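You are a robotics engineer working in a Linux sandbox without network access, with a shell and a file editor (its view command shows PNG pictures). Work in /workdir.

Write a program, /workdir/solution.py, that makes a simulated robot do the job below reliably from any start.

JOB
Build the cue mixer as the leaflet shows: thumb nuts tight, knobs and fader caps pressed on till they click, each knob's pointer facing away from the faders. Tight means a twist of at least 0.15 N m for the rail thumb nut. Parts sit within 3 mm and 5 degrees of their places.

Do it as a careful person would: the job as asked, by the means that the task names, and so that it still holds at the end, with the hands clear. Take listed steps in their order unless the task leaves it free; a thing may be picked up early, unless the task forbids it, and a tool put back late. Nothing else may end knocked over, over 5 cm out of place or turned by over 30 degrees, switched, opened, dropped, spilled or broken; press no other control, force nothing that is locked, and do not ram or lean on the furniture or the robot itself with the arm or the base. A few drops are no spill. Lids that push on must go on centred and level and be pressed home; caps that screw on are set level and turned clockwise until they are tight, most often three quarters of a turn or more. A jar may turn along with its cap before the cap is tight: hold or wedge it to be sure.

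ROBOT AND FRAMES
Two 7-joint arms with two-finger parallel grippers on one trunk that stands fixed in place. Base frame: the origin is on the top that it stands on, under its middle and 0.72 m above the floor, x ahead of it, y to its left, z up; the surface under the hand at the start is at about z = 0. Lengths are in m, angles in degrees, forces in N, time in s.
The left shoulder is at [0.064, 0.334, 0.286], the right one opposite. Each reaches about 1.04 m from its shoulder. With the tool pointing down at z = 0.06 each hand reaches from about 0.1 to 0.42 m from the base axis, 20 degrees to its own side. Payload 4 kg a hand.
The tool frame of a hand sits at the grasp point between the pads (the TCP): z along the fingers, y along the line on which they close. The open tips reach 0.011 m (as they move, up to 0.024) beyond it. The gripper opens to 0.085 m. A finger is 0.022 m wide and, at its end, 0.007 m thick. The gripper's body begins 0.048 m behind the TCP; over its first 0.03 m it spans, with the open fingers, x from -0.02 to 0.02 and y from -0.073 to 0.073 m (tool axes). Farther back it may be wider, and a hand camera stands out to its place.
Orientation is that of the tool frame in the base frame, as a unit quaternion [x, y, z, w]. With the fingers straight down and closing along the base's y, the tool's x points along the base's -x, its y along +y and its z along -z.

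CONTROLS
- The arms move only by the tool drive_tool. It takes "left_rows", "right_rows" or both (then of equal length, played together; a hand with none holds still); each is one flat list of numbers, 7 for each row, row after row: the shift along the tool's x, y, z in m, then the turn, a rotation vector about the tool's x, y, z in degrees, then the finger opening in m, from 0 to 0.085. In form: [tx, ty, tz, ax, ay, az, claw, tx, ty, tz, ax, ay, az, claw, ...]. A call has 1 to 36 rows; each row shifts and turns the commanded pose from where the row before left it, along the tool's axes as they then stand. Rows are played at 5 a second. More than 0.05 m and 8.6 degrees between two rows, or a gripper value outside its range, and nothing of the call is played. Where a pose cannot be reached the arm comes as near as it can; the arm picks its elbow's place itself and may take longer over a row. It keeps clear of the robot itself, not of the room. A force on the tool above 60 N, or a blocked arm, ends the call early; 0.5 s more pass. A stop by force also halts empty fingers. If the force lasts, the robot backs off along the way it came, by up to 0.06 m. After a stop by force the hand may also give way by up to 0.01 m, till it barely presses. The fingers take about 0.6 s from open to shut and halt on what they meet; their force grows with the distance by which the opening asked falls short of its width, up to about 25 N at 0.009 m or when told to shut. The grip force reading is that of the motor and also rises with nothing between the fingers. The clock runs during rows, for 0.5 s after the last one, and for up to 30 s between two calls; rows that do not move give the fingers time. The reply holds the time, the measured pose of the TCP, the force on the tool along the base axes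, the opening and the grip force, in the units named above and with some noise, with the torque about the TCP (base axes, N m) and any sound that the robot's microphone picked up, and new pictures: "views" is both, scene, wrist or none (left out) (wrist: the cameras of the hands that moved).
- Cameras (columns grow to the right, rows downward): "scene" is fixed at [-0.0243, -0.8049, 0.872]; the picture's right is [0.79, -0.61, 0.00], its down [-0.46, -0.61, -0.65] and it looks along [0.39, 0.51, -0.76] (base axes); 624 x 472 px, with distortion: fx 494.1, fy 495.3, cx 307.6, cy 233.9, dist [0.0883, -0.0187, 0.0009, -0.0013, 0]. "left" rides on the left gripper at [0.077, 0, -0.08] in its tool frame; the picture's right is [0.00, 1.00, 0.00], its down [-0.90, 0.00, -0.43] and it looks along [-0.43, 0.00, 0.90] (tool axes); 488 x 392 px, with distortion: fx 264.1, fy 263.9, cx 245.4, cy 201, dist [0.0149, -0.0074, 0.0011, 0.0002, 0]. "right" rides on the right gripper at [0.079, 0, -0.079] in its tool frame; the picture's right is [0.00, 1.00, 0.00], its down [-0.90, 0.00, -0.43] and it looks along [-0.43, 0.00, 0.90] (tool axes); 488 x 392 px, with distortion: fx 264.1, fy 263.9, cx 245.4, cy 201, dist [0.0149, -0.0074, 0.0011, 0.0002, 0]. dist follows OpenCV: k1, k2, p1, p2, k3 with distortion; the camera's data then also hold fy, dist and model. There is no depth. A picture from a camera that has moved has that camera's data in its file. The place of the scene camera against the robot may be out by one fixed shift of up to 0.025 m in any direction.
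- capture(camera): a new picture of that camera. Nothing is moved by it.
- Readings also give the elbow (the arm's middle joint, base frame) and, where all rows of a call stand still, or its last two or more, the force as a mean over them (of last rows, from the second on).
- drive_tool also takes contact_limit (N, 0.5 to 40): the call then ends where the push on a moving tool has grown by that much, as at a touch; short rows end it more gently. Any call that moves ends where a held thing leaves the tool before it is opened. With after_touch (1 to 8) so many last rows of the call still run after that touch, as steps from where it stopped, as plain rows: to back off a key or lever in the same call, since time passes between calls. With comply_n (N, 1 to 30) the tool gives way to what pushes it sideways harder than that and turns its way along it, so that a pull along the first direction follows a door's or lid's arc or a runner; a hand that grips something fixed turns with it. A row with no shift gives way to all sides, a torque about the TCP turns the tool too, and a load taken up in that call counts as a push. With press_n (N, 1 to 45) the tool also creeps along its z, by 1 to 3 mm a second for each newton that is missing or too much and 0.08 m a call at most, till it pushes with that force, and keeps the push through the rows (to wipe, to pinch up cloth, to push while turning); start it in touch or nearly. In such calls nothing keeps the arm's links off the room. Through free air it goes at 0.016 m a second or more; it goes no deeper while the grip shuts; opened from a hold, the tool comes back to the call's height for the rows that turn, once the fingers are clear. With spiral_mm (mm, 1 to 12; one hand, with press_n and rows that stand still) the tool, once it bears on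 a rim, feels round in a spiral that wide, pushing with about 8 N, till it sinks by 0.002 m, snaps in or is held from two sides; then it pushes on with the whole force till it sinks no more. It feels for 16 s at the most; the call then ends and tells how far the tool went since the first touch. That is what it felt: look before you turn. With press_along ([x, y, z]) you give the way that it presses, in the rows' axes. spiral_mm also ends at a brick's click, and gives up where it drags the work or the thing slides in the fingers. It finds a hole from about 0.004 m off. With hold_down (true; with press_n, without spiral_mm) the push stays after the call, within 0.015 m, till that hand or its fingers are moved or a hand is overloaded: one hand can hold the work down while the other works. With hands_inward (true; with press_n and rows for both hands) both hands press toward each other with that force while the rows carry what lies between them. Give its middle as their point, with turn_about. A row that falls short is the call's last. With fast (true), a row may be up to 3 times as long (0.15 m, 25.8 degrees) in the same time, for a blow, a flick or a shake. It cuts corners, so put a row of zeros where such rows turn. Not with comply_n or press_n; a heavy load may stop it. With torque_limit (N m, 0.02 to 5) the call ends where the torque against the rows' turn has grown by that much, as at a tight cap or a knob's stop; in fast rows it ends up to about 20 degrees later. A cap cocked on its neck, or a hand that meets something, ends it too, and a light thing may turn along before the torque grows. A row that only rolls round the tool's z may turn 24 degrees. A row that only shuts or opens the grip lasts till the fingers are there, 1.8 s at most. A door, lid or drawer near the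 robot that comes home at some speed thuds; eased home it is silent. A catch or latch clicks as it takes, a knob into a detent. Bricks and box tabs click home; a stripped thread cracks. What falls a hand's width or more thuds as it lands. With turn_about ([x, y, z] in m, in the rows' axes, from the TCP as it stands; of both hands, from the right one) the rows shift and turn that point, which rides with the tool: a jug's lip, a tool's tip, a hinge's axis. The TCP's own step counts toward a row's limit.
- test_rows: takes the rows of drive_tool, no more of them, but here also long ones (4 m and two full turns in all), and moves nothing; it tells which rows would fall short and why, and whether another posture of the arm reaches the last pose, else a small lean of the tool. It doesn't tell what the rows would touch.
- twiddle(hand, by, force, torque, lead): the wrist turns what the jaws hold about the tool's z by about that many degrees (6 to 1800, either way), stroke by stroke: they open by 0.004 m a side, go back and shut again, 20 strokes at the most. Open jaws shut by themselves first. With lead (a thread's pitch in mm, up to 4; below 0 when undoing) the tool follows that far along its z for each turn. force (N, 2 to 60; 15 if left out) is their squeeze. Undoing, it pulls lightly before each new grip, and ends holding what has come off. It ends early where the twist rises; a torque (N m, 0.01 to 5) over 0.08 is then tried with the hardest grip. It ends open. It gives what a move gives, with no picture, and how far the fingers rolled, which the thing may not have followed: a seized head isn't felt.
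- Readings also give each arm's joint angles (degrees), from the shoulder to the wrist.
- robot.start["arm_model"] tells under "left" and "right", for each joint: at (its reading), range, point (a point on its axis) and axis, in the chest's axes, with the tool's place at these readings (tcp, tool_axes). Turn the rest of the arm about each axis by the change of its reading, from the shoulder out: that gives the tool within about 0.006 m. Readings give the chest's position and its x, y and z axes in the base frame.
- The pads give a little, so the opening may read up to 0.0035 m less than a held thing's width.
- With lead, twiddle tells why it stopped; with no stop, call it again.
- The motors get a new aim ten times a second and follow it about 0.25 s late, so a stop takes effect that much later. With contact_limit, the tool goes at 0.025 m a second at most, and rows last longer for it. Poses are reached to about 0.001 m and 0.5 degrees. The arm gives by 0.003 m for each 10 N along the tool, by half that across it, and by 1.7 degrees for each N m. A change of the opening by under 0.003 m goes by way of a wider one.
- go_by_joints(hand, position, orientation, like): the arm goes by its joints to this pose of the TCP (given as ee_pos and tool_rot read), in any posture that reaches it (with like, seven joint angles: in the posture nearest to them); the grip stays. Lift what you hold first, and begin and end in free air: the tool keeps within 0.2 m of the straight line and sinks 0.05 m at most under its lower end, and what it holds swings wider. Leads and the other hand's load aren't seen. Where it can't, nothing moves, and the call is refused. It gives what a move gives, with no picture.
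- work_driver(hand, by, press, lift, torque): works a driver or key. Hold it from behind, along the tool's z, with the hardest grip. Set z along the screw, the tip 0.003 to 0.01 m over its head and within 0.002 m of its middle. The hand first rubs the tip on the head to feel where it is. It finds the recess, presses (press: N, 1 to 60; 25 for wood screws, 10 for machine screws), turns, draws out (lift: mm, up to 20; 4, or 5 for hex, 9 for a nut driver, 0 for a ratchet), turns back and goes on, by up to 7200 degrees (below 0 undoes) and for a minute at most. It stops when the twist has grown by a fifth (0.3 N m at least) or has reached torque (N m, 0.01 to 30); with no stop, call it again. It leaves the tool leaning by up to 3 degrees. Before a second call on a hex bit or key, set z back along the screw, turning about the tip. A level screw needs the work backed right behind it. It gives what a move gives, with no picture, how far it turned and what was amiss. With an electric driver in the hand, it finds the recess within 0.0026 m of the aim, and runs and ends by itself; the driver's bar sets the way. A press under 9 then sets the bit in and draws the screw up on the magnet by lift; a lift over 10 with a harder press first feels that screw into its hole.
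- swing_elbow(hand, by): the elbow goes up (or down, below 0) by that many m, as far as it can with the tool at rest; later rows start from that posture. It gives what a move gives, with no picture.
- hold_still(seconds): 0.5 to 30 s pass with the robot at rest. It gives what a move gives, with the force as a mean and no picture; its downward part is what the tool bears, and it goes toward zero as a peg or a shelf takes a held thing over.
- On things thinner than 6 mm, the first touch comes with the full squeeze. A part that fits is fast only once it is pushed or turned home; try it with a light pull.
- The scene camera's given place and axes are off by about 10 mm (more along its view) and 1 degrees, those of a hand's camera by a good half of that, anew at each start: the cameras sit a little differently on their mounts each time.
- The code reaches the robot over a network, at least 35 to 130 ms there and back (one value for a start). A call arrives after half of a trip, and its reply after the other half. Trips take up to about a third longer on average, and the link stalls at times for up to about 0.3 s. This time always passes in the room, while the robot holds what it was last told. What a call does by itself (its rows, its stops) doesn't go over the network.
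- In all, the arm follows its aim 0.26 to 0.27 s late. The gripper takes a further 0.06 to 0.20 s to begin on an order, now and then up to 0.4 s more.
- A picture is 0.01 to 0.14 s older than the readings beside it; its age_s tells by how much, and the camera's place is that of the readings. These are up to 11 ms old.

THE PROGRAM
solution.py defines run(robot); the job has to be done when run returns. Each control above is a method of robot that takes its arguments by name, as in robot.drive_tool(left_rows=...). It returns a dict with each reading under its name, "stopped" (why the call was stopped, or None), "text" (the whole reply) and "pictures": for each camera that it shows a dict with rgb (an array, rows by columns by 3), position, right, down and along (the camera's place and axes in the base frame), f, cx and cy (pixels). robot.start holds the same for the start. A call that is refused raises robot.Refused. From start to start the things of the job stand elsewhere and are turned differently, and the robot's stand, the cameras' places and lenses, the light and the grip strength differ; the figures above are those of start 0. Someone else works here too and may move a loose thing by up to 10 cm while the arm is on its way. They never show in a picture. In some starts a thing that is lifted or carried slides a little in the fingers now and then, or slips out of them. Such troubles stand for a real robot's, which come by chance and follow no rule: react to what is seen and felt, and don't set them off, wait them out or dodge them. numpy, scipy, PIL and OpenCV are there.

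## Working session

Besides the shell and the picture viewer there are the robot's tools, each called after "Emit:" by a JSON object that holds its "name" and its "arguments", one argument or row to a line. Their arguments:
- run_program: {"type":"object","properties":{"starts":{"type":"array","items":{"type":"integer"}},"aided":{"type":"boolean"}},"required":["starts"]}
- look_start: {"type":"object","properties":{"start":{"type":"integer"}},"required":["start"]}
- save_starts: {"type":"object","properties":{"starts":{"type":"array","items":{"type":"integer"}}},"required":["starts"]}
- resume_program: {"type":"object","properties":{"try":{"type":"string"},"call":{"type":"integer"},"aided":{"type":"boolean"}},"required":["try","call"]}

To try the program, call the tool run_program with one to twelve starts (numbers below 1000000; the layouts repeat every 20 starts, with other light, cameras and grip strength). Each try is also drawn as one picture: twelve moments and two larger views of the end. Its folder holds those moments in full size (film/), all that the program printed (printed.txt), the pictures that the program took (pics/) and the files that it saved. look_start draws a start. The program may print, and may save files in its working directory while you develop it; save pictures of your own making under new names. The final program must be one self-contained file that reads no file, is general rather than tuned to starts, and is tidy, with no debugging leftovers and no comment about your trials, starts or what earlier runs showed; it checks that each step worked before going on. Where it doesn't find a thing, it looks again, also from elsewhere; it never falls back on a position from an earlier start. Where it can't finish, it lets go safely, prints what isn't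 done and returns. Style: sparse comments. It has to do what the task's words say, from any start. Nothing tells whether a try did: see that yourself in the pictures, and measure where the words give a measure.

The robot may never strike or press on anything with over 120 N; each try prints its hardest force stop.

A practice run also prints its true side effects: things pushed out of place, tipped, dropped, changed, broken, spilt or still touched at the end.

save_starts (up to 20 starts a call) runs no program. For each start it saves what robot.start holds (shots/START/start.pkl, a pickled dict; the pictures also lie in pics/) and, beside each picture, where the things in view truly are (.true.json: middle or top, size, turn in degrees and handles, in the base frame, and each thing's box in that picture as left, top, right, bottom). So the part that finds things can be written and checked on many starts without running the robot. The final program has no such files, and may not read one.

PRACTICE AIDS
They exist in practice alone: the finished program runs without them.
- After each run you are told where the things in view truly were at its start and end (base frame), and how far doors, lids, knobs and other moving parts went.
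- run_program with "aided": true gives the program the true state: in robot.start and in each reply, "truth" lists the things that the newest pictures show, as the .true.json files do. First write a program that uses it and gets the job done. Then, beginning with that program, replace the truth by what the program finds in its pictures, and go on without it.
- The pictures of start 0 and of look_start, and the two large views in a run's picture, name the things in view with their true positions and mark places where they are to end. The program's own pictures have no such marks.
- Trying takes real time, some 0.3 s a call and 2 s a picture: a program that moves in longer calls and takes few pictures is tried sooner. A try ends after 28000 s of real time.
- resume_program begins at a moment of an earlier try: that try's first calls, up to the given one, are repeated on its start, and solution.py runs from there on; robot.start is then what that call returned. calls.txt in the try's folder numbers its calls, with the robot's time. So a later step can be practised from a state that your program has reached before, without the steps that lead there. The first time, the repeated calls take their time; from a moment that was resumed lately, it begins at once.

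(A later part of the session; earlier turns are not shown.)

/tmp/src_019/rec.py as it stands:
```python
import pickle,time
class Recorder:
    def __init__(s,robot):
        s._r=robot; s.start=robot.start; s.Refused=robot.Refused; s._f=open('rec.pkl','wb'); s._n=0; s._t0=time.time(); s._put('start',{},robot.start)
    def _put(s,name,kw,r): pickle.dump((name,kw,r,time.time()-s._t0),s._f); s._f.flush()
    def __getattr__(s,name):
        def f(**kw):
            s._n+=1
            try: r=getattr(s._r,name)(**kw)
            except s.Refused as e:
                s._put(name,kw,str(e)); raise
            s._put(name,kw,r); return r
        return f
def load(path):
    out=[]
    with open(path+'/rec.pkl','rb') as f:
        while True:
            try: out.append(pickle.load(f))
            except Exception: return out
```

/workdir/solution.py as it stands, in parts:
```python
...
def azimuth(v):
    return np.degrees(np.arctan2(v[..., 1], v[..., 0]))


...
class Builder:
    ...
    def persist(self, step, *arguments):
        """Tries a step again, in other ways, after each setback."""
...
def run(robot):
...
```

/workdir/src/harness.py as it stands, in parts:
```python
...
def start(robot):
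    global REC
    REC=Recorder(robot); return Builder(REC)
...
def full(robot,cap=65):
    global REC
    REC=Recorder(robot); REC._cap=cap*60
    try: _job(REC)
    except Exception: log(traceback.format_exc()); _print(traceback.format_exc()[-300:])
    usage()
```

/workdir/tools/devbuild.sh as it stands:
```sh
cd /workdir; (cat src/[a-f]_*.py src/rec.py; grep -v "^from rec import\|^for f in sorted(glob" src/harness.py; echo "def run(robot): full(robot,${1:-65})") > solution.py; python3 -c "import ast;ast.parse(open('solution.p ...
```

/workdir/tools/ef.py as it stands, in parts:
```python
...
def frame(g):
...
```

Emit:
{"name": "run_program", "arguments": {
  "starts": [100,101,102,103,104,105,106,107,108,109,110,111],
  "aided": false
}}

```text
start 100: the program ran to its end; ended at 2169 s after 794 calls; force stops 0; side effects: none; picture: runs/039_start100/film.png
truly, at the start (base frame, m): mixer frame middle [0.533, -0.091, 0.03], turned -79.0 degrees; vocal strip middle [0.248, -0.058, 0.022], turned 1.0 degrees; guitar strip middle [0.346, 0.391, 0.027], turned 14.0 degrees; drum strip middle [0.319, 0.159, 0.031], turned -91.0 degrees; master strip middle [0.37, 0.244, 0.031], turned -90.0 degrees; clamp rail middle [0.434, -0.405, 0.021], turned -90.0 degrees; clamp rail middle [0.474, -0.405, 0.021], turned -90.0 degrees; rail thumb nut middle [0.205, -0.522, 0.008], turned -59.0 degrees; rail thumb nut middle [0.242, -0.594, 0.008], turned -49.0 degrees; rail thumb nut middle [0.359, -0.432, 0.017], turned 103.0 degrees; rail thumb nut middle [0.193, -0.462, 0.008], turned -55.0 degrees; vocal knob middle [0.52, -0.277, 0.009], turned -90.0 degrees; guitar knob middle [0.319, -0.12, 0.009], turned 49.0 degrees; drum knob middle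 [0.159, -0.361, 0.009], turned -49.0 degrees; vocal knob middle [0.322, -0.302, 0.018], turned -25.0 degrees; guitar knob middle [0.143, -0.263, 0.009], turned -107.0 degrees
truly, at the end (base frame, m): mixer frame middle [0.533, -0.091, 0.03], turned -79.0 degrees; vocal strip middle [0.52, -0.026, 0.034], turned -79.0 degrees; guitar strip middle [0.529, -0.07, 0.034], turned -79.0 degrees; drum strip middle [0.537, -0.113, 0.034], turned -79.0 degrees; master strip middle [0.546, -0.156, 0.034], turned -79.0 degrees; clamp rail middle [0.452, -0.107, 0.045], turned -79.0 degrees; clamp rail middle [0.614, -0.076, 0.045], turned -79.0 degrees; rail thumb nut middle [0.633, -0.178, 0.057], turned -12.0 degrees; rail thumb nut middle [0.472, -0.208, 0.057], turned 11.0 degrees; rail thumb nut middle [0.594, 0.027, 0.057], turned 143.0 degrees; rail thumb nut middle [0.433, -0.004, 0.057], turned 12.0 degrees; vocal knob middle [0.576, -0.016, 0.052], turned -81.0 degrees; guitar knob middle [0.551, -0.066, 0.052], turned -79.0 degrees; drum knob middle [0.593, -0.102, 0.052], turned -81.0 degrees; vocal knob middle [0.542, -0.022, 0.052], turned -80.0 degrees; guitar knob middle [0.585, -0.059, 0.052], turned -78.0 degrees
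Trying again: the grip missed the part
Trying again: the thumb nut slipped out
The mixer is built.

start 101: the program ran to its end; ended at 1864 s after 758 calls; force stops 0; side effects: none; picture: runs/039_start101/film.png
truly, at the start (base frame, m): mixer frame middle [0.352, -0.207, 0.03], turned -42.0 degrees; vocal strip middle [0.208, 0.032, 0.031], turned -45.0 degrees; guitar strip middle [0.04, 0.176, 0.027], turned -114.0 degrees; drum strip middle [0.256, -0.016, 0.031], turned -45.0 degrees; master strip middle [0.16, 0.081, 0.031], turned -45.0 degrees; clamp rail middle [0.664, -0.333, 0.021], turned -45.0 degrees; clamp rail middle [0.692, -0.305, 0.021], turned -45.0 degrees; rail thumb nut middle [0.497, -0.547, 0.008], turned 19.0 degrees; rail thumb nut middle [0.527, -0.468, 0.011], turned 128.0 degrees; rail thumb nut middle [0.454, -0.477, 0.008], turned 5.0 degrees; rail thumb nut middle [0.565, -0.411, 0.017], turned -77.0 degrees; vocal knob middle [0.565, -0.204, 0.009], turned -111.0 degrees; guitar knob middle [0.521, -0.397, 0.018], turned -133.0 degrees; drum knob middle [0.515, -0.282, 0.009], turned -144.0 degrees; vocal knob middle [0.539, -0.118, 0.009], turned 37.0 degrees; guitar knob middle [0.562, -0.566, 0.009], turned 81.0 degrees
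truly, at the end (base frame, m): mixer frame middle [0.351, -0.207, 0.03], turned -42.0 degrees; vocal strip middle [0.303, -0.163, 0.034], turned -42.0 degrees; guitar strip middle [0.335, -0.192, 0.034], turned -42.0 degrees; drum strip middle [0.367, -0.222, 0.034], turned -42.0 degrees; master strip middle [0.4, -0.251, 0.034], turned -42.0 degrees; clamp rail middle [0.407, -0.146, 0.045], turned -42.0 degrees; clamp rail middle [0.296, -0.268, 0.045], turned -42.0 degrees; rail thumb nut middle [0.374, -0.338, 0.057], turned 10.0 degrees; rail thumb nut middle [0.484, -0.216, 0.057], turned -111.0 degrees; rail thumb nut middle [0.219, -0.198, 0.057], turned 38.0 degrees; rail thumb nut middle [0.329, -0.077, 0.057], turned -31.0 degrees; vocal knob middle [0.341, -0.121, 0.052], turned -41.0 degrees; guitar knob middle [0.35, -0.176, 0.052], turned -42.0 degrees; drum knob middle [0.382, -0.206, 0.052], turned -42.0 degrees; vocal knob middle [0.318, -0.147, 0.052], turned -42.0 degrees; guitar knob middle [0.374, -0.15, 0.052], turned -42.0 degrees
The mixer is built.

start 102: the program ran to its end; ended at 2414 s after 926 calls; force stops 0; side effects: none; picture: runs/039_start102/film.png
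truly, at the start (base frame, m): mixer frame middle [0.31, -0.336, 0.03], turned 0.0 degrees; vocal strip middle [0.37, -0.024, 0.031], turned -90.0 degrees; guitar strip middle [0.282, 0.218, 0.022], turned 141.0 degrees; drum strip middle [0.589, -0.284, 0.022], turned 114.0 degrees; master strip middle [0.294, -0.119, 0.031], turned -76.0 degrees; clamp rail middle [0.434, -0.605, 0.021], turned -90.0 degrees; clamp rail middle [0.474, -0.605, 0.021], turned -90.0 degrees; rail thumb nut middle [0.242, -0.467, 0.008], turned 80.0 degrees; rail thumb nut middle [0.335, -0.834, 0.008], turned -89.0 degrees; rail thumb nut middle [0.141, -0.749, 0.008], turned -54.0 degrees; rail thumb nut middle [0.323, -0.746, 0.008], turned -92.0 degrees; vocal knob middle [0.286, -0.641, 0.018], turned 100.0 degrees; guitar knob middle [0.179, -0.588, 0.009], turned -40.0 degrees; drum knob middle [0.327, -0.454, 0.009], turned 16.0 degrees; vocal knob middle [0.287, -0.496, 0.018], turned -146.0 degrees; guitar knob middle [0.515, -0.381, 0.009], turned -77.0 degrees
truly, at the end (base frame, m): mixer frame middle [0.31, -0.336, 0.03], turned -1.0 degrees; vocal strip middle [0.244, -0.336, 0.034], turned -1.0 degrees; guitar strip middle [0.288, -0.336, 0.034], turned -1.0 degrees; drum strip middle [0.332, -0.336, 0.034], turned -1.0 degrees; master strip middle [0.376, -0.337, 0.034], turned -1.0 degrees; clamp rail middle [0.311, -0.255, 0.045], turned -1.0 degrees; clamp rail middle [0.31, -0.418, 0.045], turned -1.0 degrees; rail thumb nut middle [0.207, -0.253, 0.057], turned 19.0 degrees; rail thumb nut middle [0.415, -0.255, 0.057], turned -42.0 degrees; rail thumb nut middle [0.413, -0.419, 0.057], turned 5.0 degrees; rail thumb nut middle [0.205, -0.417, 0.057],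 turned -74.0 degrees; vocal knob middle [0.244, -0.314, 0.052], turned 0.0 degrees; guitar knob middle [0.289, -0.314, 0.052], turned 0.0 degrees; drum knob middle [0.333, -0.279, 0.052], turned 1.0 degrees; vocal knob middle [0.244, -0.279, 0.052], turned -1.0 degrees; guitar knob middle [0.289, -0.279, 0.052], turned 0.0 degrees
Trying again: the fingers did not get down to the part
Trying again: the fingers did not get down to the part
Trying again: the fingers did not get down to the part
Trying again: the fingers did not get down to the part
Not done: brass thumb nut at (-104, 82)

start 103: the program ran to its end; ended at 1938 s after 750 calls; force stops 0; side effects: none; picture: runs/039_start103/film.png
truly, at the start (base frame, m): mixer frame middle [0.212, -0.022, 0.03], turned -5.0 degrees; vocal strip middle [0.37, 0.276, 0.031], turned -90.0 degrees; guitar strip middle [0.324, 0.474, 0.028], turned -123.0 degrees; drum strip middle [0.37, 0.208, 0.031], turned -90.0 degrees; master strip middle [0.37, 0.344, 0.031], turned -90.0 degrees; clamp rail middle [0.434, -0.305, 0.021], turned -90.0 degrees; clamp rail middle [0.474, -0.305, 0.021], turned -90.0 degrees; rail thumb nut middle [0.256, -0.51, 0.008], turned 52.0 degrees; rail thumb nut middle [0.257, -0.443, 0.01], turned -170.0 degrees; rail thumb nut middle [0.53, 0.028, 0.008], turned -5.0 degrees; rail thumb nut middle [0.208, -0.317, 0.008], turned 5.0 degrees; vocal knob middle [0.32, -0.179, 0.018], turned 35.0 degrees; guitar knob middle [0.279, -0.384, 0.018], turned 102.0 degrees; drum knob middle [0.552, 0.082, 0.009], turned -147.0 degrees; vocal knob middle [0.469, 0.008, 0.009], turned 170.0 degrees; guitar knob middle [0.596, -0.027, 0.009], turned -46.0 degrees
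truly, at the end (base frame, m): mixer frame middle [0.211, -0.022, 0.03], turned -6.0 degrees; vocal strip middle [0.146, -0.015, 0.034], turned -6.0 degrees; guitar strip middle [0.189, -0.019, 0.034], turned -6.0 degrees; drum strip middle [0.233, -0.024, 0.034], turned -6.0 degrees; master strip middle [0.276, -0.029, 0.034], turned -6.0 degrees; clamp rail middle [0.22, 0.059, 0.045], turned -6.0 degrees; clamp rail middle [0.203, -0.104, 0.045], turned -6.0 degrees; rail thumb nut middle [0.306, -0.114, 0.057], turned 104.0 degrees; rail thumb nut middle [0.099, -0.093, 0.057], turned 132.0 degrees; rail thumb nut middle [0.323, 0.049, 0.057], turned -29.0 degrees; rail thumb nut middle [0.116, 0.07, 0.057], turned -16.0 degrees; vocal knob middle [0.148, 0.007, 0.052], turned -6.0 degrees; guitar knob middle [0.191, 0.002, 0.052], turned -5.0 degrees; drum knob middle [0.235, -0.002, 0.052], turned -5.0 degrees; vocal knob middle [0.152, 0.042, 0.052], turned -6.0 degrees; guitar knob middle [0.195, 0.037, 0.052], turned -6.0 degrees
The mixer is built.

start 104: the program ran to its end; ended at 2198 s after 866 calls; force stops 0; side effects: none; picture: runs/039_start104/film.png
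truly, at the start (base frame, m): mixer frame middle [0.31, 0.312, 0.03], turned -87.0 degrees; vocal strip middle [0.351, 0.609, 0.031], turned -79.0 degrees; guitar strip middle [0.428, 0.755, 0.031], turned 70.0 degrees; drum strip middle [0.329, 0.529, 0.031], turned 92.0 degrees; master strip middle [0.544, 0.5, 0.022], turned -32.0 degrees; clamp rail middle [0.434, -0.005, 0.021], turned -90.0 degrees; clamp rail middle [0.474, -0.005, 0.021], turned -90.0 degrees; rail thumb nut middle [0.388, 0.143, 0.008], turned 130.0 degrees; rail thumb nut middle [0.339, -0.192, 0.008], turned 70.0 degrees; rail thumb nut middle [0.256, 0.142, 0.011], turned 4.0 degrees; vocal knob middle [0.452, 0.214, 0.009], turned -85.0 degrees; guitar knob middle [0.273, -0.101, 0.018], turned -76.0 degrees; drum knob middle [0.346, -0.06, 0.018], turned -153.0 degrees; vocal knob middle [0.246, -0.162, 0.009], turned -35.0 degrees; guitar knob middle [0.61, 0.24, 0.009], turned 174.0 degrees; drum knob middle [0.529, 0.303, 0.009], turned -170.0 degrees
truly, at the end (base frame, m): mixer frame middle [0.309, 0.312, 0.03], turned -87.0 degrees; vocal strip middle [0.306, 0.378, 0.034], turned -87.0 degrees; guitar strip middle [0.308, 0.335, 0.034], turned -87.0 degrees; drum strip middle [0.311, 0.29, 0.034], turned -87.0 degrees; master strip middle [0.314, 0.247, 0.034], turned -87.0 degrees; clamp rail middle [0.392, 0.317, 0.045], turned -87.0 degrees; clamp rail middle [0.227, 0.307, 0.045], turned -87.0 degrees; rail thumb nut middle [0.397, 0.213, 0.057], turned 95.0 degrees; rail thumb nut middle [0.385, 0.421, 0.057], turned 113.0 degrees; rail thumb nut middle [0.222, 0.411, 0.057], turned 134.0 degrees; rail thumb nut middle [0.234, 0.204, 0.057], turned -129.0 degrees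; vocal knob middle [0.363, 0.381, 0.052], turned -86.0 degrees; guitar knob middle [0.33, 0.336, 0.052], turned -87.0 degrees; drum knob middle [0.333, 0.292, 0.052], turned -87.0 degrees; vocal knob middle [0.328, 0.379, 0.052], turned -87.0 degrees; guitar knob middle [0.365, 0.338, 0.052], turned -86.0 degrees
Trying again: the grip missed the part
The mixer is built.

start 105: the program ran to its end; ended at 2418 s after 903 calls; force stops 0; side effects: none; picture: runs/039_start105/film.png
truly, at the start (base frame, m): mixer frame middle [0.243, 0.317, 0.03], turned 79.0 degrees; vocal strip middle [0.252, 0.633, 0.029], turned -73.0 degrees; guitar strip middle [0.371, 0.794, 0.027], turned 7.0 degrees; drum strip middle [0.37, 0.508, 0.031], turned -90.0 degrees; master strip middle [0.469, 0.65, 0.031], turned -80.0 degrees; clamp rail middle [0.434, -0.005, 0.021], turned -90.0 degrees; clamp rail middle [0.474, -0.005, 0.021], turned -90.0 degrees; rail thumb nut middle [0.427, 0.183, 0.008], turned 95.0 degrees; rail thumb nut middle [0.289, -0.091, 0.017], turned -175.0 degrees; rail thumb nut middle [0.313, -0.222, 0.008], turned 60.0 degrees; rail thumb nut middle [0.21, 0.126, 0.008], turned -113.0 degrees; vocal knob middle [0.541, 0.183, 0.009], turned -126.0 degrees; guitar knob middle [0.527, 0.287, 0.009], turned -142.0 degrees; drum knob middle [0.45, 0.432, 0.009], turned -74.0 degrees; vocal knob middle [0.499, 0.19, 0.009], turned 111.0 degrees; vocal fader cap middle [0.232, -0.162, 0.007], turned -41.0 degrees
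truly, at the end (base frame, m): mixer frame middle [0.286, 0.317, 0.03], turned 80.0 degrees; vocal strip middle [0.275, 0.251, 0.034], turned 80.0 degrees; guitar strip middle [0.282, 0.295, 0.034], turned 80.0 degrees; drum strip middle [0.289, 0.339, 0.034], turned 80.0 degrees; master strip middle [0.297, 0.382, 0.034], turned 80.0 degrees; clamp rail middle [0.206, 0.331, 0.045], turned -100.0 degrees; clamp rail middle [0.367, 0.303, 0.045], turned -99.0 degrees; rail thumb nut middle [0.349, 0.2, 0.057], turned 85.0 degrees; rail thumb nut middle [0.223, 0.433, 0.057], turned -126.0 degrees; rail thumb nut middle [0.384, 0.405, 0.057], turned 126.0 degrees; rail thumb nut middle [0.188, 0.228, 0.057], turned -144.0 degrees; vocal knob middle [0.218, 0.261, 0.052], turned 78.0 degrees; guitar knob middle [0.26, 0.299, 0.052], turned 82.0 degrees; drum knob middle [0.233, 0.348, 0.052], turned 82.0 degrees; vocal knob middle [0.253, 0.255, 0.052], turned 80.0 degrees; guitar knob middle [0.226, 0.305, 0.052], turned 81.0 degrees
Trying again: the thumb nut is askew in the fingers
Trying again: the thumb nut slipped out
Trying again: the fader cap slipped out
The mixer is built.

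start 106: the program ran to its end; ended at 1885 s after 771 calls; force stops 0; side effects: none; picture: runs/039_start106/film.png
truly, at the start (base frame, m): mixer frame middle [0.43, 0.33, 0.03], turned 178.0 degrees; vocal strip middle [0.37, 0.576, 0.031], turned -90.0 degrees; guitar strip middle [0.257, 0.785, 0.022], turned 164.0 degrees; drum strip middle [0.37, 0.508, 0.031], turned -90.0 degrees; master strip middle [0.37, 0.644, 0.031], turned -90.0 degrees; clamp rail middle [0.434, -0.005, 0.021], turned -90.0 degrees; clamp rail middle [0.474, -0.005, 0.021], turned -90.0 degrees; rail thumb nut middle [0.557, 0.174, 0.008], turned -6.0 degrees; rail thumb nut middle [0.595, 0.27, 0.008], turned -170.0 degrees; rail thumb nut middle [0.312, 0.195, 0.008], turned -177.0 degrees; rail thumb nut middle [0.41, -0.196, 0.008], turned -9.0 degrees; vocal knob middle [0.158, 0.061, 0.009], turned 57.0 degrees; guitar knob middle [0.147, 0.228, 0.009], turned 63.0 degrees; drum knob middle [0.427, 0.175, 0.009], turned 10.0 degrees; vocal knob middle [0.276, -0.041, 0.018], turned 142.0 degrees; guitar knob middle [0.237, 0.134, 0.009], turned 146.0 degrees
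truly, at the end (base frame, m): mixer frame middle [0.43, 0.33, 0.03], turned 178.0 degrees; vocal strip middle [0.497, 0.327, 0.034], turned 178.0 degrees; guitar strip middle [0.452, 0.328, 0.034], turned 178.0 degrees; drum strip middle [0.409, 0.33, 0.034], turned 178.0 degrees; master strip middle [0.365, 0.332, 0.034], turned 178.0 degrees; clamp rail middle [0.426, 0.248, 0.045], turned -2.0 degrees; clamp rail middle [0.434, 0.411, 0.045], turned -2.0 degrees; rail thumb nut middle [0.531, 0.244, 0.057], turned -17.0 degrees; rail thumb nut middle [0.537, 0.408, 0.057], turned 170.0 degrees; rail thumb nut middle [0.323, 0.252, 0.057], turned 168.0 degrees; rail thumb nut middle [0.329, 0.416, 0.057], turned 60.0 degrees; vocal knob middle [0.494, 0.27, 0.052], turned 178.0 degrees; guitar knob middle [0.45, 0.271, 0.052], turned 178.0 degrees; drum knob middle [0.406, 0.273, 0.052], turned 177.0 degrees; vocal knob middle [0.496, 0.305, 0.052], turned 177.0 degrees; guitar knob middle [0.451, 0.306, 0.052], turned 177.0 degrees
The mixer is built.

start 107: the program ran to its end; ended at 2012 s after 751 calls; force stops 0; side effects: none; picture: runs/039_start107/film.png
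truly, at the start (base frame, m): mixer frame middle [0.319, 0.318, 0.03], turned -91.0 degrees; vocal strip middle [0.37, 0.604, 0.031], turned -76.0 degrees; guitar strip middle [0.267, 0.718, 0.031], turned 104.0 degrees; drum strip middle [0.386, 0.538, 0.031], turned -76.0 degrees; master strip middle [0.354, 0.67, 0.031], turned -76.0 degrees; clamp rail middle [0.428, -0.008, 0.021], turned -90.0 degrees; clamp rail middle [0.468, -0.008, 0.021], turned -90.0 degrees; rail thumb nut middle [0.559, 0.203, 0.008], turned -30.0 degrees; rail thumb nut middle [0.465, -0.173, 0.008], turned 67.0 degrees; rail thumb nut middle [0.291, -0.048, 0.017], turned 153.0 degrees; rail thumb nut middle [0.178, -0.01, 0.008], turned -5.0 degrees; vocal knob middle [0.212, 0.138, 0.009], turned -110.0 degrees; guitar knob middle [0.567, 0.138, 0.009], turned 77.0 degrees; drum knob middle [0.293, 0.138, 0.009], turned -6.0 degrees; vocal knob middle [0.281, -0.103, 0.018], turned -90.0 degrees; guitar knob middle [0.222, -0.214, 0.009], turned 22.0 degrees
truly, at the end (base frame, m): mixer frame middle [0.317, 0.318, 0.03], turned -90.0 degrees; vocal strip middle [0.318, 0.385, 0.034], turned -90.0 degrees; guitar strip middle [0.318, 0.34, 0.034], turned -90.0 degrees; drum strip middle [0.318, 0.297, 0.034], turned -90.0 degrees; master strip middle [0.317, 0.253, 0.034], turned -90.0 degrees; clamp rail middle [0.399, 0.318, 0.045], turned -90.0 degrees; clamp rail middle [0.236, 0.319, 0.045], turned -90.0 degrees; rail thumb nut middle [0.4, 0.422, 0.057], turned -12.0 degrees; rail thumb nut middle [0.399, 0.214, 0.057], turned 96.0 degrees; rail thumb nut middle [0.235, 0.215, 0.057], turned 146.0 degrees; rail thumb nut middle [0.236, 0.423, 0.057], turned 85.0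 degrees; vocal knob middle [0.375, 0.385, 0.052], turned -90.0 degrees; guitar knob middle [0.375, 0.34, 0.052], turned -91.0 degrees; drum knob middle [0.34, 0.297, 0.052], turned -92.0 degrees; vocal knob middle [0.34, 0.385, 0.052], turned -91.0 degrees; guitar knob middle [0.34, 0.34, 0.052], turned -91.0 degrees
The mixer is built.

start 108: the program ran to its end; ended at 2265 s after 882 calls; force stops 0; side effects: none; picture: runs/039_start108/film.png
truly, at the start (base frame, m): mixer frame middle [0.266, 0.316, 0.03], turned -1.0 degrees; vocal strip middle [0.252, 0.561, 0.029], turned -72.0 degrees; guitar strip middle [0.34, 0.757, 0.03], turned 128.0 degrees; drum strip middle [0.56, 0.46, 0.022], turned 19.0 degrees; master strip middle [0.37, 0.644, 0.031], turned -90.0 degrees; clamp rail middle [0.434, -0.005, 0.021], turned -90.0 degrees; clamp rail middle [0.474, -0.005, 0.021], turned -90.0 degrees; rail thumb nut middle [0.152, 0.177, 0.008], turned 12.0 degrees; rail thumb nut middle [0.248, -0.232, 0.008], turned -33.0 degrees; rail thumb nut middle [0.418, 0.168, 0.008], turned 159.0 degrees; rail thumb nut middle [0.173, 0.054, 0.008], turned 98.0 degrees; vocal knob middle [0.332, -0.145, 0.009], turned -180.0 degrees; guitar knob middle [0.531, 0.289, 0.009], turned 52.0 degrees; drum knob middle [0.503, 0.162, 0.009], turned -42.0 degrees; vocal knob middle [0.38, -0.183, 0.009], turned -160.0 degrees; guitar knob middle [0.128, -0.111, 0.009], turned -95.0 degrees
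truly, at the end (base frame, m): mixer frame middle [0.311, 0.316, 0.03], turned 0.0 degrees; vocal strip middle [0.245, 0.317, 0.034], turned 0.0 degrees; guitar strip middle [0.29, 0.316, 0.034], turned 0.0 degrees; drum strip middle [0.333, 0.317, 0.034], turned 0.0 degrees; master strip middle [0.377, 0.316, 0.034], turned 0.0 degrees; clamp rail middle [0.312, 0.398, 0.045], turned -1.0 degrees; clamp rail middle [0.31, 0.235, 0.045], turned -1.0 degrees; rail thumb nut middle [0.416, 0.398, 0.057], turned 55.0 degrees; rail thumb nut middle [0.415, 0.234, 0.057], turned 5.0 degrees; rail thumb nut middle [0.208, 0.399, 0.057], turned 161.0 degrees; rail thumb nut middle [0.207, 0.235, 0.057], turned 77.0 degrees; vocal knob middle [0.246, 0.374, 0.052], turned 0.0 degrees; guitar knob middle [0.29, 0.373, 0.052], turned 0.0 degrees; drum knob middle [0.333, 0.339, 0.052], turned 0.0 degrees; vocal knob middle [0.246, 0.339, 0.052], turned -1.0 degrees; guitar knob middle [0.29, 0.338, 0.052], turned 0.0 degrees
The mixer is built.

start 109: the program ran to its end; ended at 2028 s after 722 calls; force stops 0; side effects: none; picture: runs/039_start109/film.png
truly, at the start (base frame, m): mixer frame middle [0.418, -0.285, 0.03], turned 177.0 degrees; vocal strip middle [0.281, -0.03, 0.031], turned 68.0 degrees; guitar strip middle [0.562, -0.07, 0.022], turned 26.0 degrees; drum strip middle [0.304, -0.142, 0.026], turned 89.0 degrees; master strip middle [0.388, 0.234, 0.022], turned -78.0 degrees; clamp rail middle [0.434, -0.605, 0.021], turned -90.0 degrees; clamp rail middle [0.474, -0.605, 0.021], turned -90.0 degrees; rail thumb nut middle [0.131, -0.42, 0.008], turned 98.0 degrees; rail thumb nut middle [0.197, -0.421, 0.008], turned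 60.0 degrees; rail thumb nut middle [0.327, -0.446, 0.008], turned -107.0 degrees; rail thumb nut middle [0.208, -0.672, 0.008], turned -113.0 degrees; vocal knob middle [0.288, -0.601, 0.018], turned 133.0 degrees; guitar knob middle [0.3, -0.654, 0.018], turned 5.0 degrees; drum knob middle [0.256, -0.842, 0.009], turned -143.0 degrees; vocal knob middle [0.353, -0.772, 0.009], turned -12.0 degrees; guitar knob middle [0.518, -0.466, 0.009], turned 38.0 degrees
truly, at the end (base frame, m): mixer frame middle [0.417, -0.285, 0.03], turned 177.0 degrees; vocal strip middle [0.483, -0.288, 0.034], turned 177.0 degrees; guitar strip middle [0.439, -0.287, 0.034], turned 177.0 degrees; drum strip middle [0.395, -0.285, 0.034], turned 177.0 degrees; master strip middle [0.351, -0.283, 0.034], turned 177.0 degrees; clamp rail middle [0.414, -0.367, 0.045], turned -3.0 degrees; clamp rail middle [0.422, -0.203, 0.045], turned -3.0 degrees; rail thumb nut middle [0.525, -0.209, 0.057], turned 129.0 degrees; rail thumb nut middle [0.517, -0.372, 0.057], turned 77.0 degrees; rail thumb nut middle [0.31, -0.362, 0.057], turned -106.0 degrees; rail thumb nut middle [0.318, -0.198, 0.057], turned -52.0 degrees; vocal knob middle [0.482, -0.31, 0.052], turned 178.0 degrees; guitar knob middle [0.438, -0.309, 0.052], turned 178.0 degrees; drum knob middle [0.394, -0.307, 0.052], turned 177.0 degrees; vocal knob middle [0.48, -0.345, 0.052], turned 176.0 degrees; guitar knob middle [0.437, -0.344, 0.052], turned 177.0 degrees
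The mixer is built.

start 110: the program ran to its end; ended at 2048 s after 828 calls; force stops 0; side effects: none; picture: runs/039_start110/film.png
truly, at the start (base frame, m): mixer frame middle [0.35, -0.215, 0.03], turned -129.0 degrees; vocal strip middle [0.208, 0.032, 0.031], turned -45.0 degrees; guitar strip middle [0.088, 0.139, 0.031], turned -33.0 degrees; drum strip middle [0.256, -0.016, 0.031], turned -45.0 degrees; master strip middle [0.16, 0.081, 0.031], turned -45.0 degrees; clamp rail middle [0.664, -0.333, 0.021], turned -45.0 degrees; clamp rail middle [0.692, -0.305, 0.021], turned -45.0 degrees; rail thumb nut middle [0.508, 0.019, 0.008], turned 69.0 degrees; rail thumb nut middle [0.635, -0.376, 0.017], turned 53.0 degrees; rail thumb nut middle [0.425, -0.454, 0.008], turned -39.0 degrees; rail thumb nut middle [0.648, -0.582, 0.008], turned -36.0 degrees; vocal knob middle [0.528, -0.139, 0.009], turned -146.0 degrees; guitar knob middle [0.415, -0.387, 0.009], turned -100.0 degrees; drum knob middle [0.698, -0.497, 0.009], turned 44.0 degrees; vocal knob middle [0.505, -0.069, 0.009], turned -95.0 degrees; guitar knob middle [0.476, -0.433, 0.009], turned -20.0 degrees
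truly, at the end (base frame, m): mixer frame middle [0.349, -0.215, 0.03], turned -129.0 degrees; vocal strip middle [0.39, -0.164, 0.034], turned -129.0 degrees; guitar strip middle [0.362, -0.198, 0.034], turned -129.0 degrees; drum strip middle [0.336, -0.232, 0.034], turned -129.0 degrees; master strip middle [0.308, -0.267, 0.034], turned -129.0 degrees; clamp rail middle [0.413, -0.267, 0.045], turned 51.0 degrees; clamp rail middle [0.285, -0.164, 0.045], turned 51.0 degrees; rail thumb nut middle [0.478, -0.185, 0.057], turned 17.0 degrees; rail thumb nut middle [0.35, -0.083, 0.057], turned 70.0 degrees; rail thumb nut middle [0.348, -0.348, 0.057], turned -54.0 degrees; rail thumb nut middle [0.22, -0.245, 0.057], turned 46.0 degrees; vocal knob middle [0.435, -0.199, 0.052], turned -129.0 degrees; guitar knob middle [0.407, -0.234, 0.052], turned -128.0 degrees; drum knob middle [0.353, -0.246, 0.052], turned -129.0 degrees; vocal knob middle [0.408, -0.177, 0.052], turned -128.0 degrees; guitar knob middle [0.379, -0.212, 0.052], turned -129.0 degrees
Trying again: the fader cap is askew in the fingers
The mixer is built.

start 111: the program ran to its end; ended at 12610 s after 4913 calls; force stops 0; side effects: none; picture: runs/039_start111/film.png
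truly, at the start (base frame, m): mixer frame middle [0.304, 0.296, 0.03], turned -112.0 degrees; vocal strip middle [0.446, 0.586, 0.031], turned -76.0 degrees; guitar strip middle [0.462, 0.695, 0.031], turned -101.0 degrees; drum strip middle [0.487, 0.509, 0.029], turned 90.0 degrees; master strip middle [0.314, 0.835, 0.022], turned 63.0 degrees; clamp rail middle [0.434, -0.005, 0.021], turned -90.0 degrees; clamp rail middle [0.474, -0.005, 0.021], turned -90.0 degrees; rail thumb nut middle [0.355, -0.236, 0.008], turned -102.0 degrees; rail thumb nut middle [0.202, 0.053, 0.008], turned -48.0 degrees; rail thumb nut middle [0.262, -0.162, 0.008], turned 131.0 degrees; rail thumb nut middle [0.375, -0.104, 0.017], turned 159.0 degrees; vocal knob middle [0.585, 0.278, 0.009], turned 86.0 degrees; guitar knob middle [0.461, -0.222, 0.009], turned 178.0 degrees; drum knob middle [0.444, -0.17, 0.009], turned 8.0 degrees; vocal knob middle [0.57, 0.225, 0.009], turned 57.0 degrees; guitar knob middle [0.555, 0.329, 0.009], turned -1.0 degrees
truly, at the end (base frame, m): mixer frame middle [0.305, 0.296, 0.03], turned -112.0 degrees; vocal strip middle [0.33, 0.358, 0.034], turned -112.0 degrees; guitar strip middle [0.313, 0.316, 0.034], turned -112.0 degrees; drum strip middle [0.298, 0.275, 0.034], turned -112.0 degrees; master strip middle [0.281, 0.234, 0.034], turned -112.0 degrees; clamp rail middle [0.382, 0.265, 0.045], turned -112.0 degrees; clamp rail middle [0.23, 0.326, 0.045], turned -112.0 degrees; rail thumb nut middle [0.268, 0.423, 0.057], turned -44.0 degrees; rail thumb nut middle [0.191, 0.229, 0.057], turned -69.0 degrees; rail thumb nut middle [0.42, 0.362, 0.057], turned 35.0 degrees; rail thumb nut middle [0.343, 0.169, 0.057], turned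 147.0 degrees; vocal knob middle [0.216, 0.216, 0.047], turned -109.0 degrees; guitar knob middle [0.334, 0.308, 0.052], turned -112.0 degrees; drum knob middle [0.318, 0.267, 0.052], turned -112.0 degrees; vocal knob middle [0.35, 0.349, 0.052], turned -114.0 degrees; guitar knob middle [0.366, 0.295, 0.052], turned -112.0 degrees
Trying again: the thumb nut did not go on
Trying again: the thumb nut did not go on
Trying again: the thumb nut did not go on
Trying again: the thumb nut did not go on
Trying again: the thumb nut did not go on
Trying again: the thumb nut did not go on
Trying again: the arm fell short: None
Trying again: there is no room to grip the thumb nut
Trying again: the arm fell short: None
Trying again: the thumb nut did not go on
Trying again: the thumb nut did not go on
Trying again: the thumb nut did not go on
Trying again: the thumb nut is askew in the fingers
Trying again: the thumb nut is askew in the fingers
Trying again: the arm fell short: None
Trying again: the fingers did not get down to the part
Trying again: the fingers did not get down to the part
Trying again: the arm fell short: None
Trying again: the arm fell short: None
Trying again: the knob is askew in the fingers
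Trying again: the knob is askew in the fingers
Trying again: there is nothing to set the part on
Trying again: the knob did not go on
Trying again: the knob did not go on
Trying again: the knob did not go on
Trying again: the knob is askew in the fingers
Trying again: the knob did not go on
Trying again: the knob did not go on
Trying again: the knob did not go on
Trying again: the arm fell short: None
Trying again: the knob did not go on
Trying again: the knob did not go on
Trying again: the knob did not go on
Trying again: there is no room to grip the knob
Trying again: the knob did not go on
Trying again: the knob is stuck
Trying again: the arm fell short: None
Trying again: the knob is stuck
Trying again: the knob did not go on
Trying again: the knob is askew in the fingers
Trying again: the arm fell short: None
Trying again: the fader cap did not go on
Trying again: the fader cap did not go on
Trying again: the arm fell short: None
Trying again: the fader cap did not go on
Not done: black knob at (22, 57); red knob at (-66, 22); blue knob at (-22, 22); black knob at (22, 22); blue fader cap at (-22, -47); black fader cap at (22, -47); orange fader cap at (66, -47)
```

```bash
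cd /workdir; ls runs/039_start111 runs/039_start111/pics | head -40; ls runs/039_start111/pics | wc -l; cat runs/039_start111/pics/$(ls runs/039_start111/pics | grep json | sed -n 8p); echo; sed -n '/^class Mount/,/^# ---/p' src/b_vision.py; sed -n '/^def frame_in_view/,$p' src/b_vision.py
```

```text
runs/039_start111:
calls.txt
film
film.png
pics
printed.txt
solution.py

runs/039_start111/pics:
000_left.json
000_left.png
000_right.json
000_right.png
000_scene.json
000_scene.png
006_right.json
006_right.png
008_right.json
008_right.png
011_right.json
011_right.png
014_right.json
014_right.png
016_right.json
016_right.png
019_right.json
019_right.png
021_right.json
021_right.png
024_right.json
024_right.png
027_left.json
027_left.png
029_left.json
029_left.png
032_left.json
032_left.png
034_left.json
034_left.png
037_left.json
2510
{"position": [0.3847, -0.4347, 0.464], "right": [0.914, -0.4057, 0.0001], "down": [-0.4057, -0.914, 0.0085], "along": [-0.0034, -0.0078, -1.0], "f": 264.1, "cx": 245.4, "cy": 201.0, "fy": 263.9, "dist": [0.0149, -0.0074, 0.0011, 0.0002, 0], "model": "radial", "age_s": 0.132}
class Mount:
    """Correction of a hand camera's reported pose, and the colour in which it shows the table."""

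    def __init__(self):
        self.shift = np.zeros(3)
        self.offset = np.zeros(6)
        self.table_colour = np.zeros(3)


class View:
    def __init__(self, hand, reply, mount):
        pic = reply["pictures"][hand]
        self.hand, self.mount, self.rgb = hand, mount, np.ascontiguousarray(pic["rgb"], np.uint8)
        self.focal, self.middle = np.array([pic["f"], pic.get("fy", pic["f"])]), np.array([pic["cx"], pic["cy"]])
        self.dist = np.array(pic.get("dist", np.zeros(5)), float)
        self.size = np.array(self.rgb.shape[1::-1])
        self.reported = pose(1000 * np.array(pic["position"]))
        self.reported[:3, :3] = Rotation.from_matrix(np.transpose([pic["right"], pic["down"], pic["along"]])).as_matrix()
        self.tool, self.opening = tool_reading(reply, hand), 1000 * reply[hand + "_opening"]
        self.update()

    def place(self):
        self.T = nudged(shifted(self.reported, -self.mount.shift), self.mount.offset)
        self.eye = self.T[:3, 3]

    def update(self):
        """Applies the mount's correction and masks the gripper."""
        self.place()
        clear = np.zeros(self.rgb.shape[:2], np.uint8)
        clear[3:-3, 3:-3] = 1
        for box in gripper_boxes(self.opening)[:8]:
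            self.blank(clear, apply(self.tool, corners(*box)), 2 if self.mount.offset.any() else 24)
        self.clear = clear

    def blank(self, mask, X, border):
        if ((X - self.eye) @ self.T[:3, 2]).min() > 5:
            hull = cv2.convexHull(np.clip(self.project(X), -5000, 5000).round().astype(np.int32))
            cv2.fillConvexPoly(mask, hull, 0)
            cv2.polylines(mask, [hull], True, 0, 2 * border + 1)

    def project(self, X):
        Y = (X - self.eye) @ self.T[:3, :3]
        depth = np.maximum(Y[..., 2], 1e-3)
        x, y = Y[..., 0] / depth, Y[..., 1] / depth
        a, b = np.clip(x, -1.1, 1.1), np.clip(y, -1.1, 1.1)
        r = a * a + b * b
        k1, k2, p1, p2, k3 = self.dist
        gain = 1 + r * (k1 + r * (k2 + r * k3))
        bent = [x * gain + 2 * p1 * a * b + p2 * (r + 2 * a * a), y * gain + p1 * (r + 2 * b * b) + 2 * p2 * a * b]
        return np.stack(bent, -1) * self.focal + self.middle

    def lookup(self, image, uv):
        at = np.clip(uv, 0, self.size - 1).round().astype(int)
        return image[at[..., 1], at[..., 0]]

    def shows(self, X):
        return self.lookup(self.clear, self.project(X)) > 0

    def sample(self, uv):
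        """Colours at a 2-D array of pixel positions."""
        return cv2.remap(self.rgb.astype(np.float32), np.clip(uv, -9, 999).astype(np.float32), None, cv2.INTER_CUBIC,
                         borderMode=cv2.BORDER_REPLICATE).clip(0)

    def scale(self, X):
        """Pixels for each mm at a point."""
        return self.focal[0] / max((X - self.eye) @ self.T[:3, 2], 30.0)


def tool_reading(reply, hand):
    T = pose(1000 * np.array(reply[hand + "_ee_pos"]))
    T[:3, :3] = Rotation.from_quat(reply[hand + "_tool_rot"]).as_matrix()
    return T


def log_colour(rgb):
    return np.log(rgb.astype(np.float32) + 10)


# ---------------------------------------------------------------- shapes of the things
def frame_in_view(shape, view, guess):
    """How well the frame fits one view near a guess, and its pose as that camera, perhaps out of true, has it."""
    best = (0.0, guess)
    for by in [0 * UP, *ring(0 * UP, 13, 6), *ring(0 * UP, 26, 12), *ring(0 * UP, 39, 18)]:
        T, quality = refine(shape, TINTS["wood"], [view], shifted(guess, by), (9, 6, 4, 3, 2, 1.5), (30, 30, 15, 1, 1, 5))
        if quality > best[0] and abs(T[2, 3]) < 35:
            best = (quality, T)
        if best[0] > 0.82:
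            break
    return best


def find_frame(shape, views):
    """The frame's pose from the view that shows it best, or None."""
    found = []
    for view in views:
        along = view.T[:3, 2]
        below = view.eye - along * (view.eye[2] - 38) / along[2]
        centres = grid(np.arange(-330, 331, 8), np.arange(-330, 331, 8), [-38]) + below
        centres = centres[view.shows(centres + 38 * UP)]
        turns = pose(yaw=np.arange(0, 360, 4))
        found += [(score, view, T) for score, T in search(FRAME_TRIM, TINTS["wood"], [view], centres, turns, 8, 2)]
    fits = [frame_in_view(shape, view, T) for _, view, T in sorted(found, key=lambda fit: -fit[0])[:6]]
    T = max(fits + [(0.45, None)], key=lambda fit: fit[0])[1]
    return None if T is None else pose(T[:3, 3] * [1, 1, 0], azimuth(T[:3, 0]))


def frame_near(views, frame, step):
    centres = frame[:3, 3] + grid(np.arange(-36, 37, 3), np.arange(-36, 37, 3), [0])
    turns = pose(yaw=azimuth(frame[:3, 0]) + np.arange(-4, 5))
    return search(FRAME_TRIM, TINTS["wood"], views, centres, turns, step, 1)[0][1]


def refit_frame(views, frame, windows, reach):
    T, quality = refine(FRAME_TRIM, TINTS["wood"], views, frame, windows, (reach, reach, 0.01, 0.01, 0.01, reach / 4))
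    return quality, pose([T[0, 3], T[1, 3], 0], azimuth(T[:3, 0]))


def calibrate(views, frame):
    """Fits the hand cameras' mounts and the frame's pose to pictures of the bare frame."""
    mounts = {view.hand: view.mount for view in views}
    for hand, mount in mounts.items():
        own = [view for view in views if view.hand == hand]
        A = np.concatenate([np.c_[view.reported[:3, :3], np.eye(3)] for view in own] + [0.05 * np.eye(6)[3:]])
        b = np.concatenate([view.reported[:3, 3] - view.tool[:3, 3] for view in own] + [np.zeros(3)])
        mount.shift = np.linalg.lstsq(A, b, rcond=None)[0][3:]
    for view in views:
        view.place()
    fits = {view: frame_in_view(BARE_FRAME, view, frame) for view in views
            if view.shows(apply(frame, FRAME_TRIM.marks[:, :3])).mean() > 0.55}
    used = [view for view in fits if fits[view][0] > 0.73 * max(quality for quality, _ in fits.values())]
    found = [measure(BARE_FRAME, TINTS["wood"], view, fits[view][1], 1.5, True) for view in used]

    def errors(x):
        for i, mount in enumerate(mounts.values()):
            mount.offset = x[3 + 6 * i:9 + 6 * i]
        T, out = pose([x[0], x[1], 0], x[2]), [x[3:] * np.tile([0.03] * 3 + [0.3] * 3, len(mounts))]
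        for view, (X, uv, normal, weight) in zip(used, found):
            view.place()
            out.append(weight * ((view.project(apply(T, X)) - uv) * normal).sum(1))
        return np.concatenate(out)

    x = np.concatenate([frame[:2, 3], [azimuth(frame[:3, 0])]] + [mount.offset for mount in mounts.values()])
    for softness in (3, 0.4, 0.2):
        x = least_squares(errors, x, loss="soft_l1" if softness > 1 else "cauchy", f_scale=softness, max_nfev=25).x
        errors(x)
        frame = pose([x[0], x[1], 0], x[2])
        found = [measure(BARE_FRAME, TINTS["wood"], view, frame, 1.5, True) for view in used]
    for view in views:
        view.update()
    return frame
```

View /workdir/runs/039_start111/film.png

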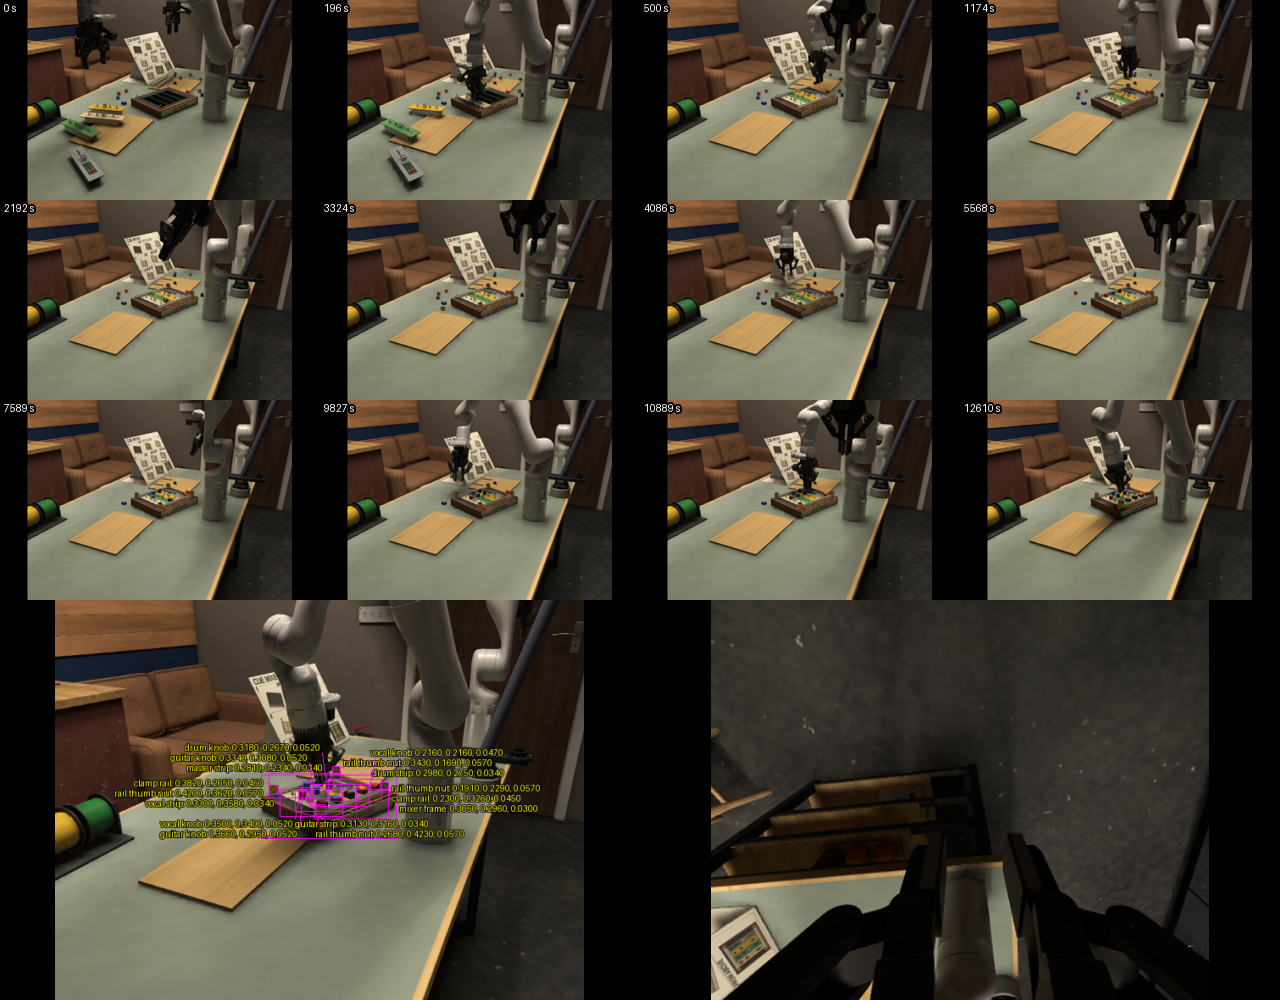

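```bash
cd /workdir && bash tools/devbuild.sh 10 && python3 - <<'EOF'
s=open('solution.py').read()
s=s.replace("def run(robot): full(robot,10)","""def run(robot):
    b=start(robot); REC._cap=420; b.persist(b.get_ready); _print(b.world.frame[:2,3],azimuth(b.world.frame[:3,0]))""")
open('solution.py','w').write(s)
EOF
tail -3 solution.py; cat tools/calall.py; cat src/rec.py
```

```text
  2207  13208 109936 solution.py
    usage()
def run(robot):
    b=start(robot); REC._cap=420; b.persist(b.get_ready); _print(b.world.frame[:2,3],azimuth(b.world.frame[:3,0]))
import os; os.environ['OMP_NUM_THREADS']='1'; os.environ['OPENBLAS_NUM_THREADS']='1'
import sys; sys.path.insert(0,'/workdir/tools')
from dev import *
cv2.setNumThreads(1)
from multiprocessing import Pool
def head(run):
    n=int(open(f'/workdir/runs/{run}/log.txt').read().split('] ready')[0].split('[')[-1]); f=open(f'/workdir/runs/{run}/rec.pkl','rb'); m={h:Mount() for h in HANDS}; V=[]; tr=None
    for i in range(n+1):
        r=pickle.load(f)[2]
        if isinstance(r,str): continue
        tr=next((x for x in r.get('truth',[]) if 'frame' in x['name']),tr)
        V+=[View(h,r,m[h]) for h in r['pictures'] if i and h!='scene']
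    return V,m,tr
def one(run):
    try: V,m,tr=head(run)
    except Exception as e: return None
    t=time.process_time(); O,C=V[:-10],V[-10:]; F0=find_frame(BARE_FRAME,O)
    if F0 is None: return run+' NOT FOUND'
    F1=calibrate(O,F0); F=calibrate(V,F1); m0,Fo=cal_mounts(run)
    q=[sorted(round(refine(BARE_FRAME,TINTS['wood'],[v],F,(1.5,),(.01,)*6)[1],2) for v in C if v.hand==h) for h in HANDS]
    P=np.array(tr['centre'][:2])*1000 if tr else Fo[:2,3]
    return f"{run} e0 {norm(F0[:2,3]-P):.0f} e1 {norm(F1[:2,3]-P):.0f} e {norm(F[:2,3]-P):.1f} dm {max(abs(m[h].offset-m0[h].offset).max() for h in HANDS):.2f} R {refit_frame(C,F,(1.5,),.1)[0]:.2f} q {q[0][::2]} {q[1][::2]} {time.process_time()-t:.0f}s"
if __name__=='__main__':
    runs={r.split('start')[1]:r for r in sorted(os.listdir('/workdir/runs')) if os.path.exists(f'/workdir/runs/{r}/cal.pkl') and int(r[:3])>=int(sys.argv[1])}
    with Pool(2) as p:
        for x in p.imap(one,list(runs.values())):
            if x: print(x,flush=True)
import pickle,time,os
class Recorder:
    _cap=1e9
    def __init__(s,robot):
        s._r=robot; s.start=robot.start; s.Refused=robot.Refused; s._f=open('rec.pkl','wb'); s._n=0; s._t0=time.time(); s._put('start',{},robot.start)
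    def _put(s,name,kw,r): pickle.dump((name,kw,r,time.time()-s._t0),s._f); s._f.flush()
    def __getattr__(s,name):
        def f(**kw):
            s._n+=1
            if time.time()-s._t0>s._cap or os.path.exists('/workdir/STOP'): raise TimeoutError
            try: r=getattr(s._r,name)(**kw)
            except s.Refused as e:
                s._put(name,kw,str(e)); raise
            s._put(name,kw,r); return r
        return f
def load(path):
    out=[]
    with open(path+'/rec.pkl','rb') as f:
        while True:
            try: out.append(pickle.load(f))
            except Exception: return out
```

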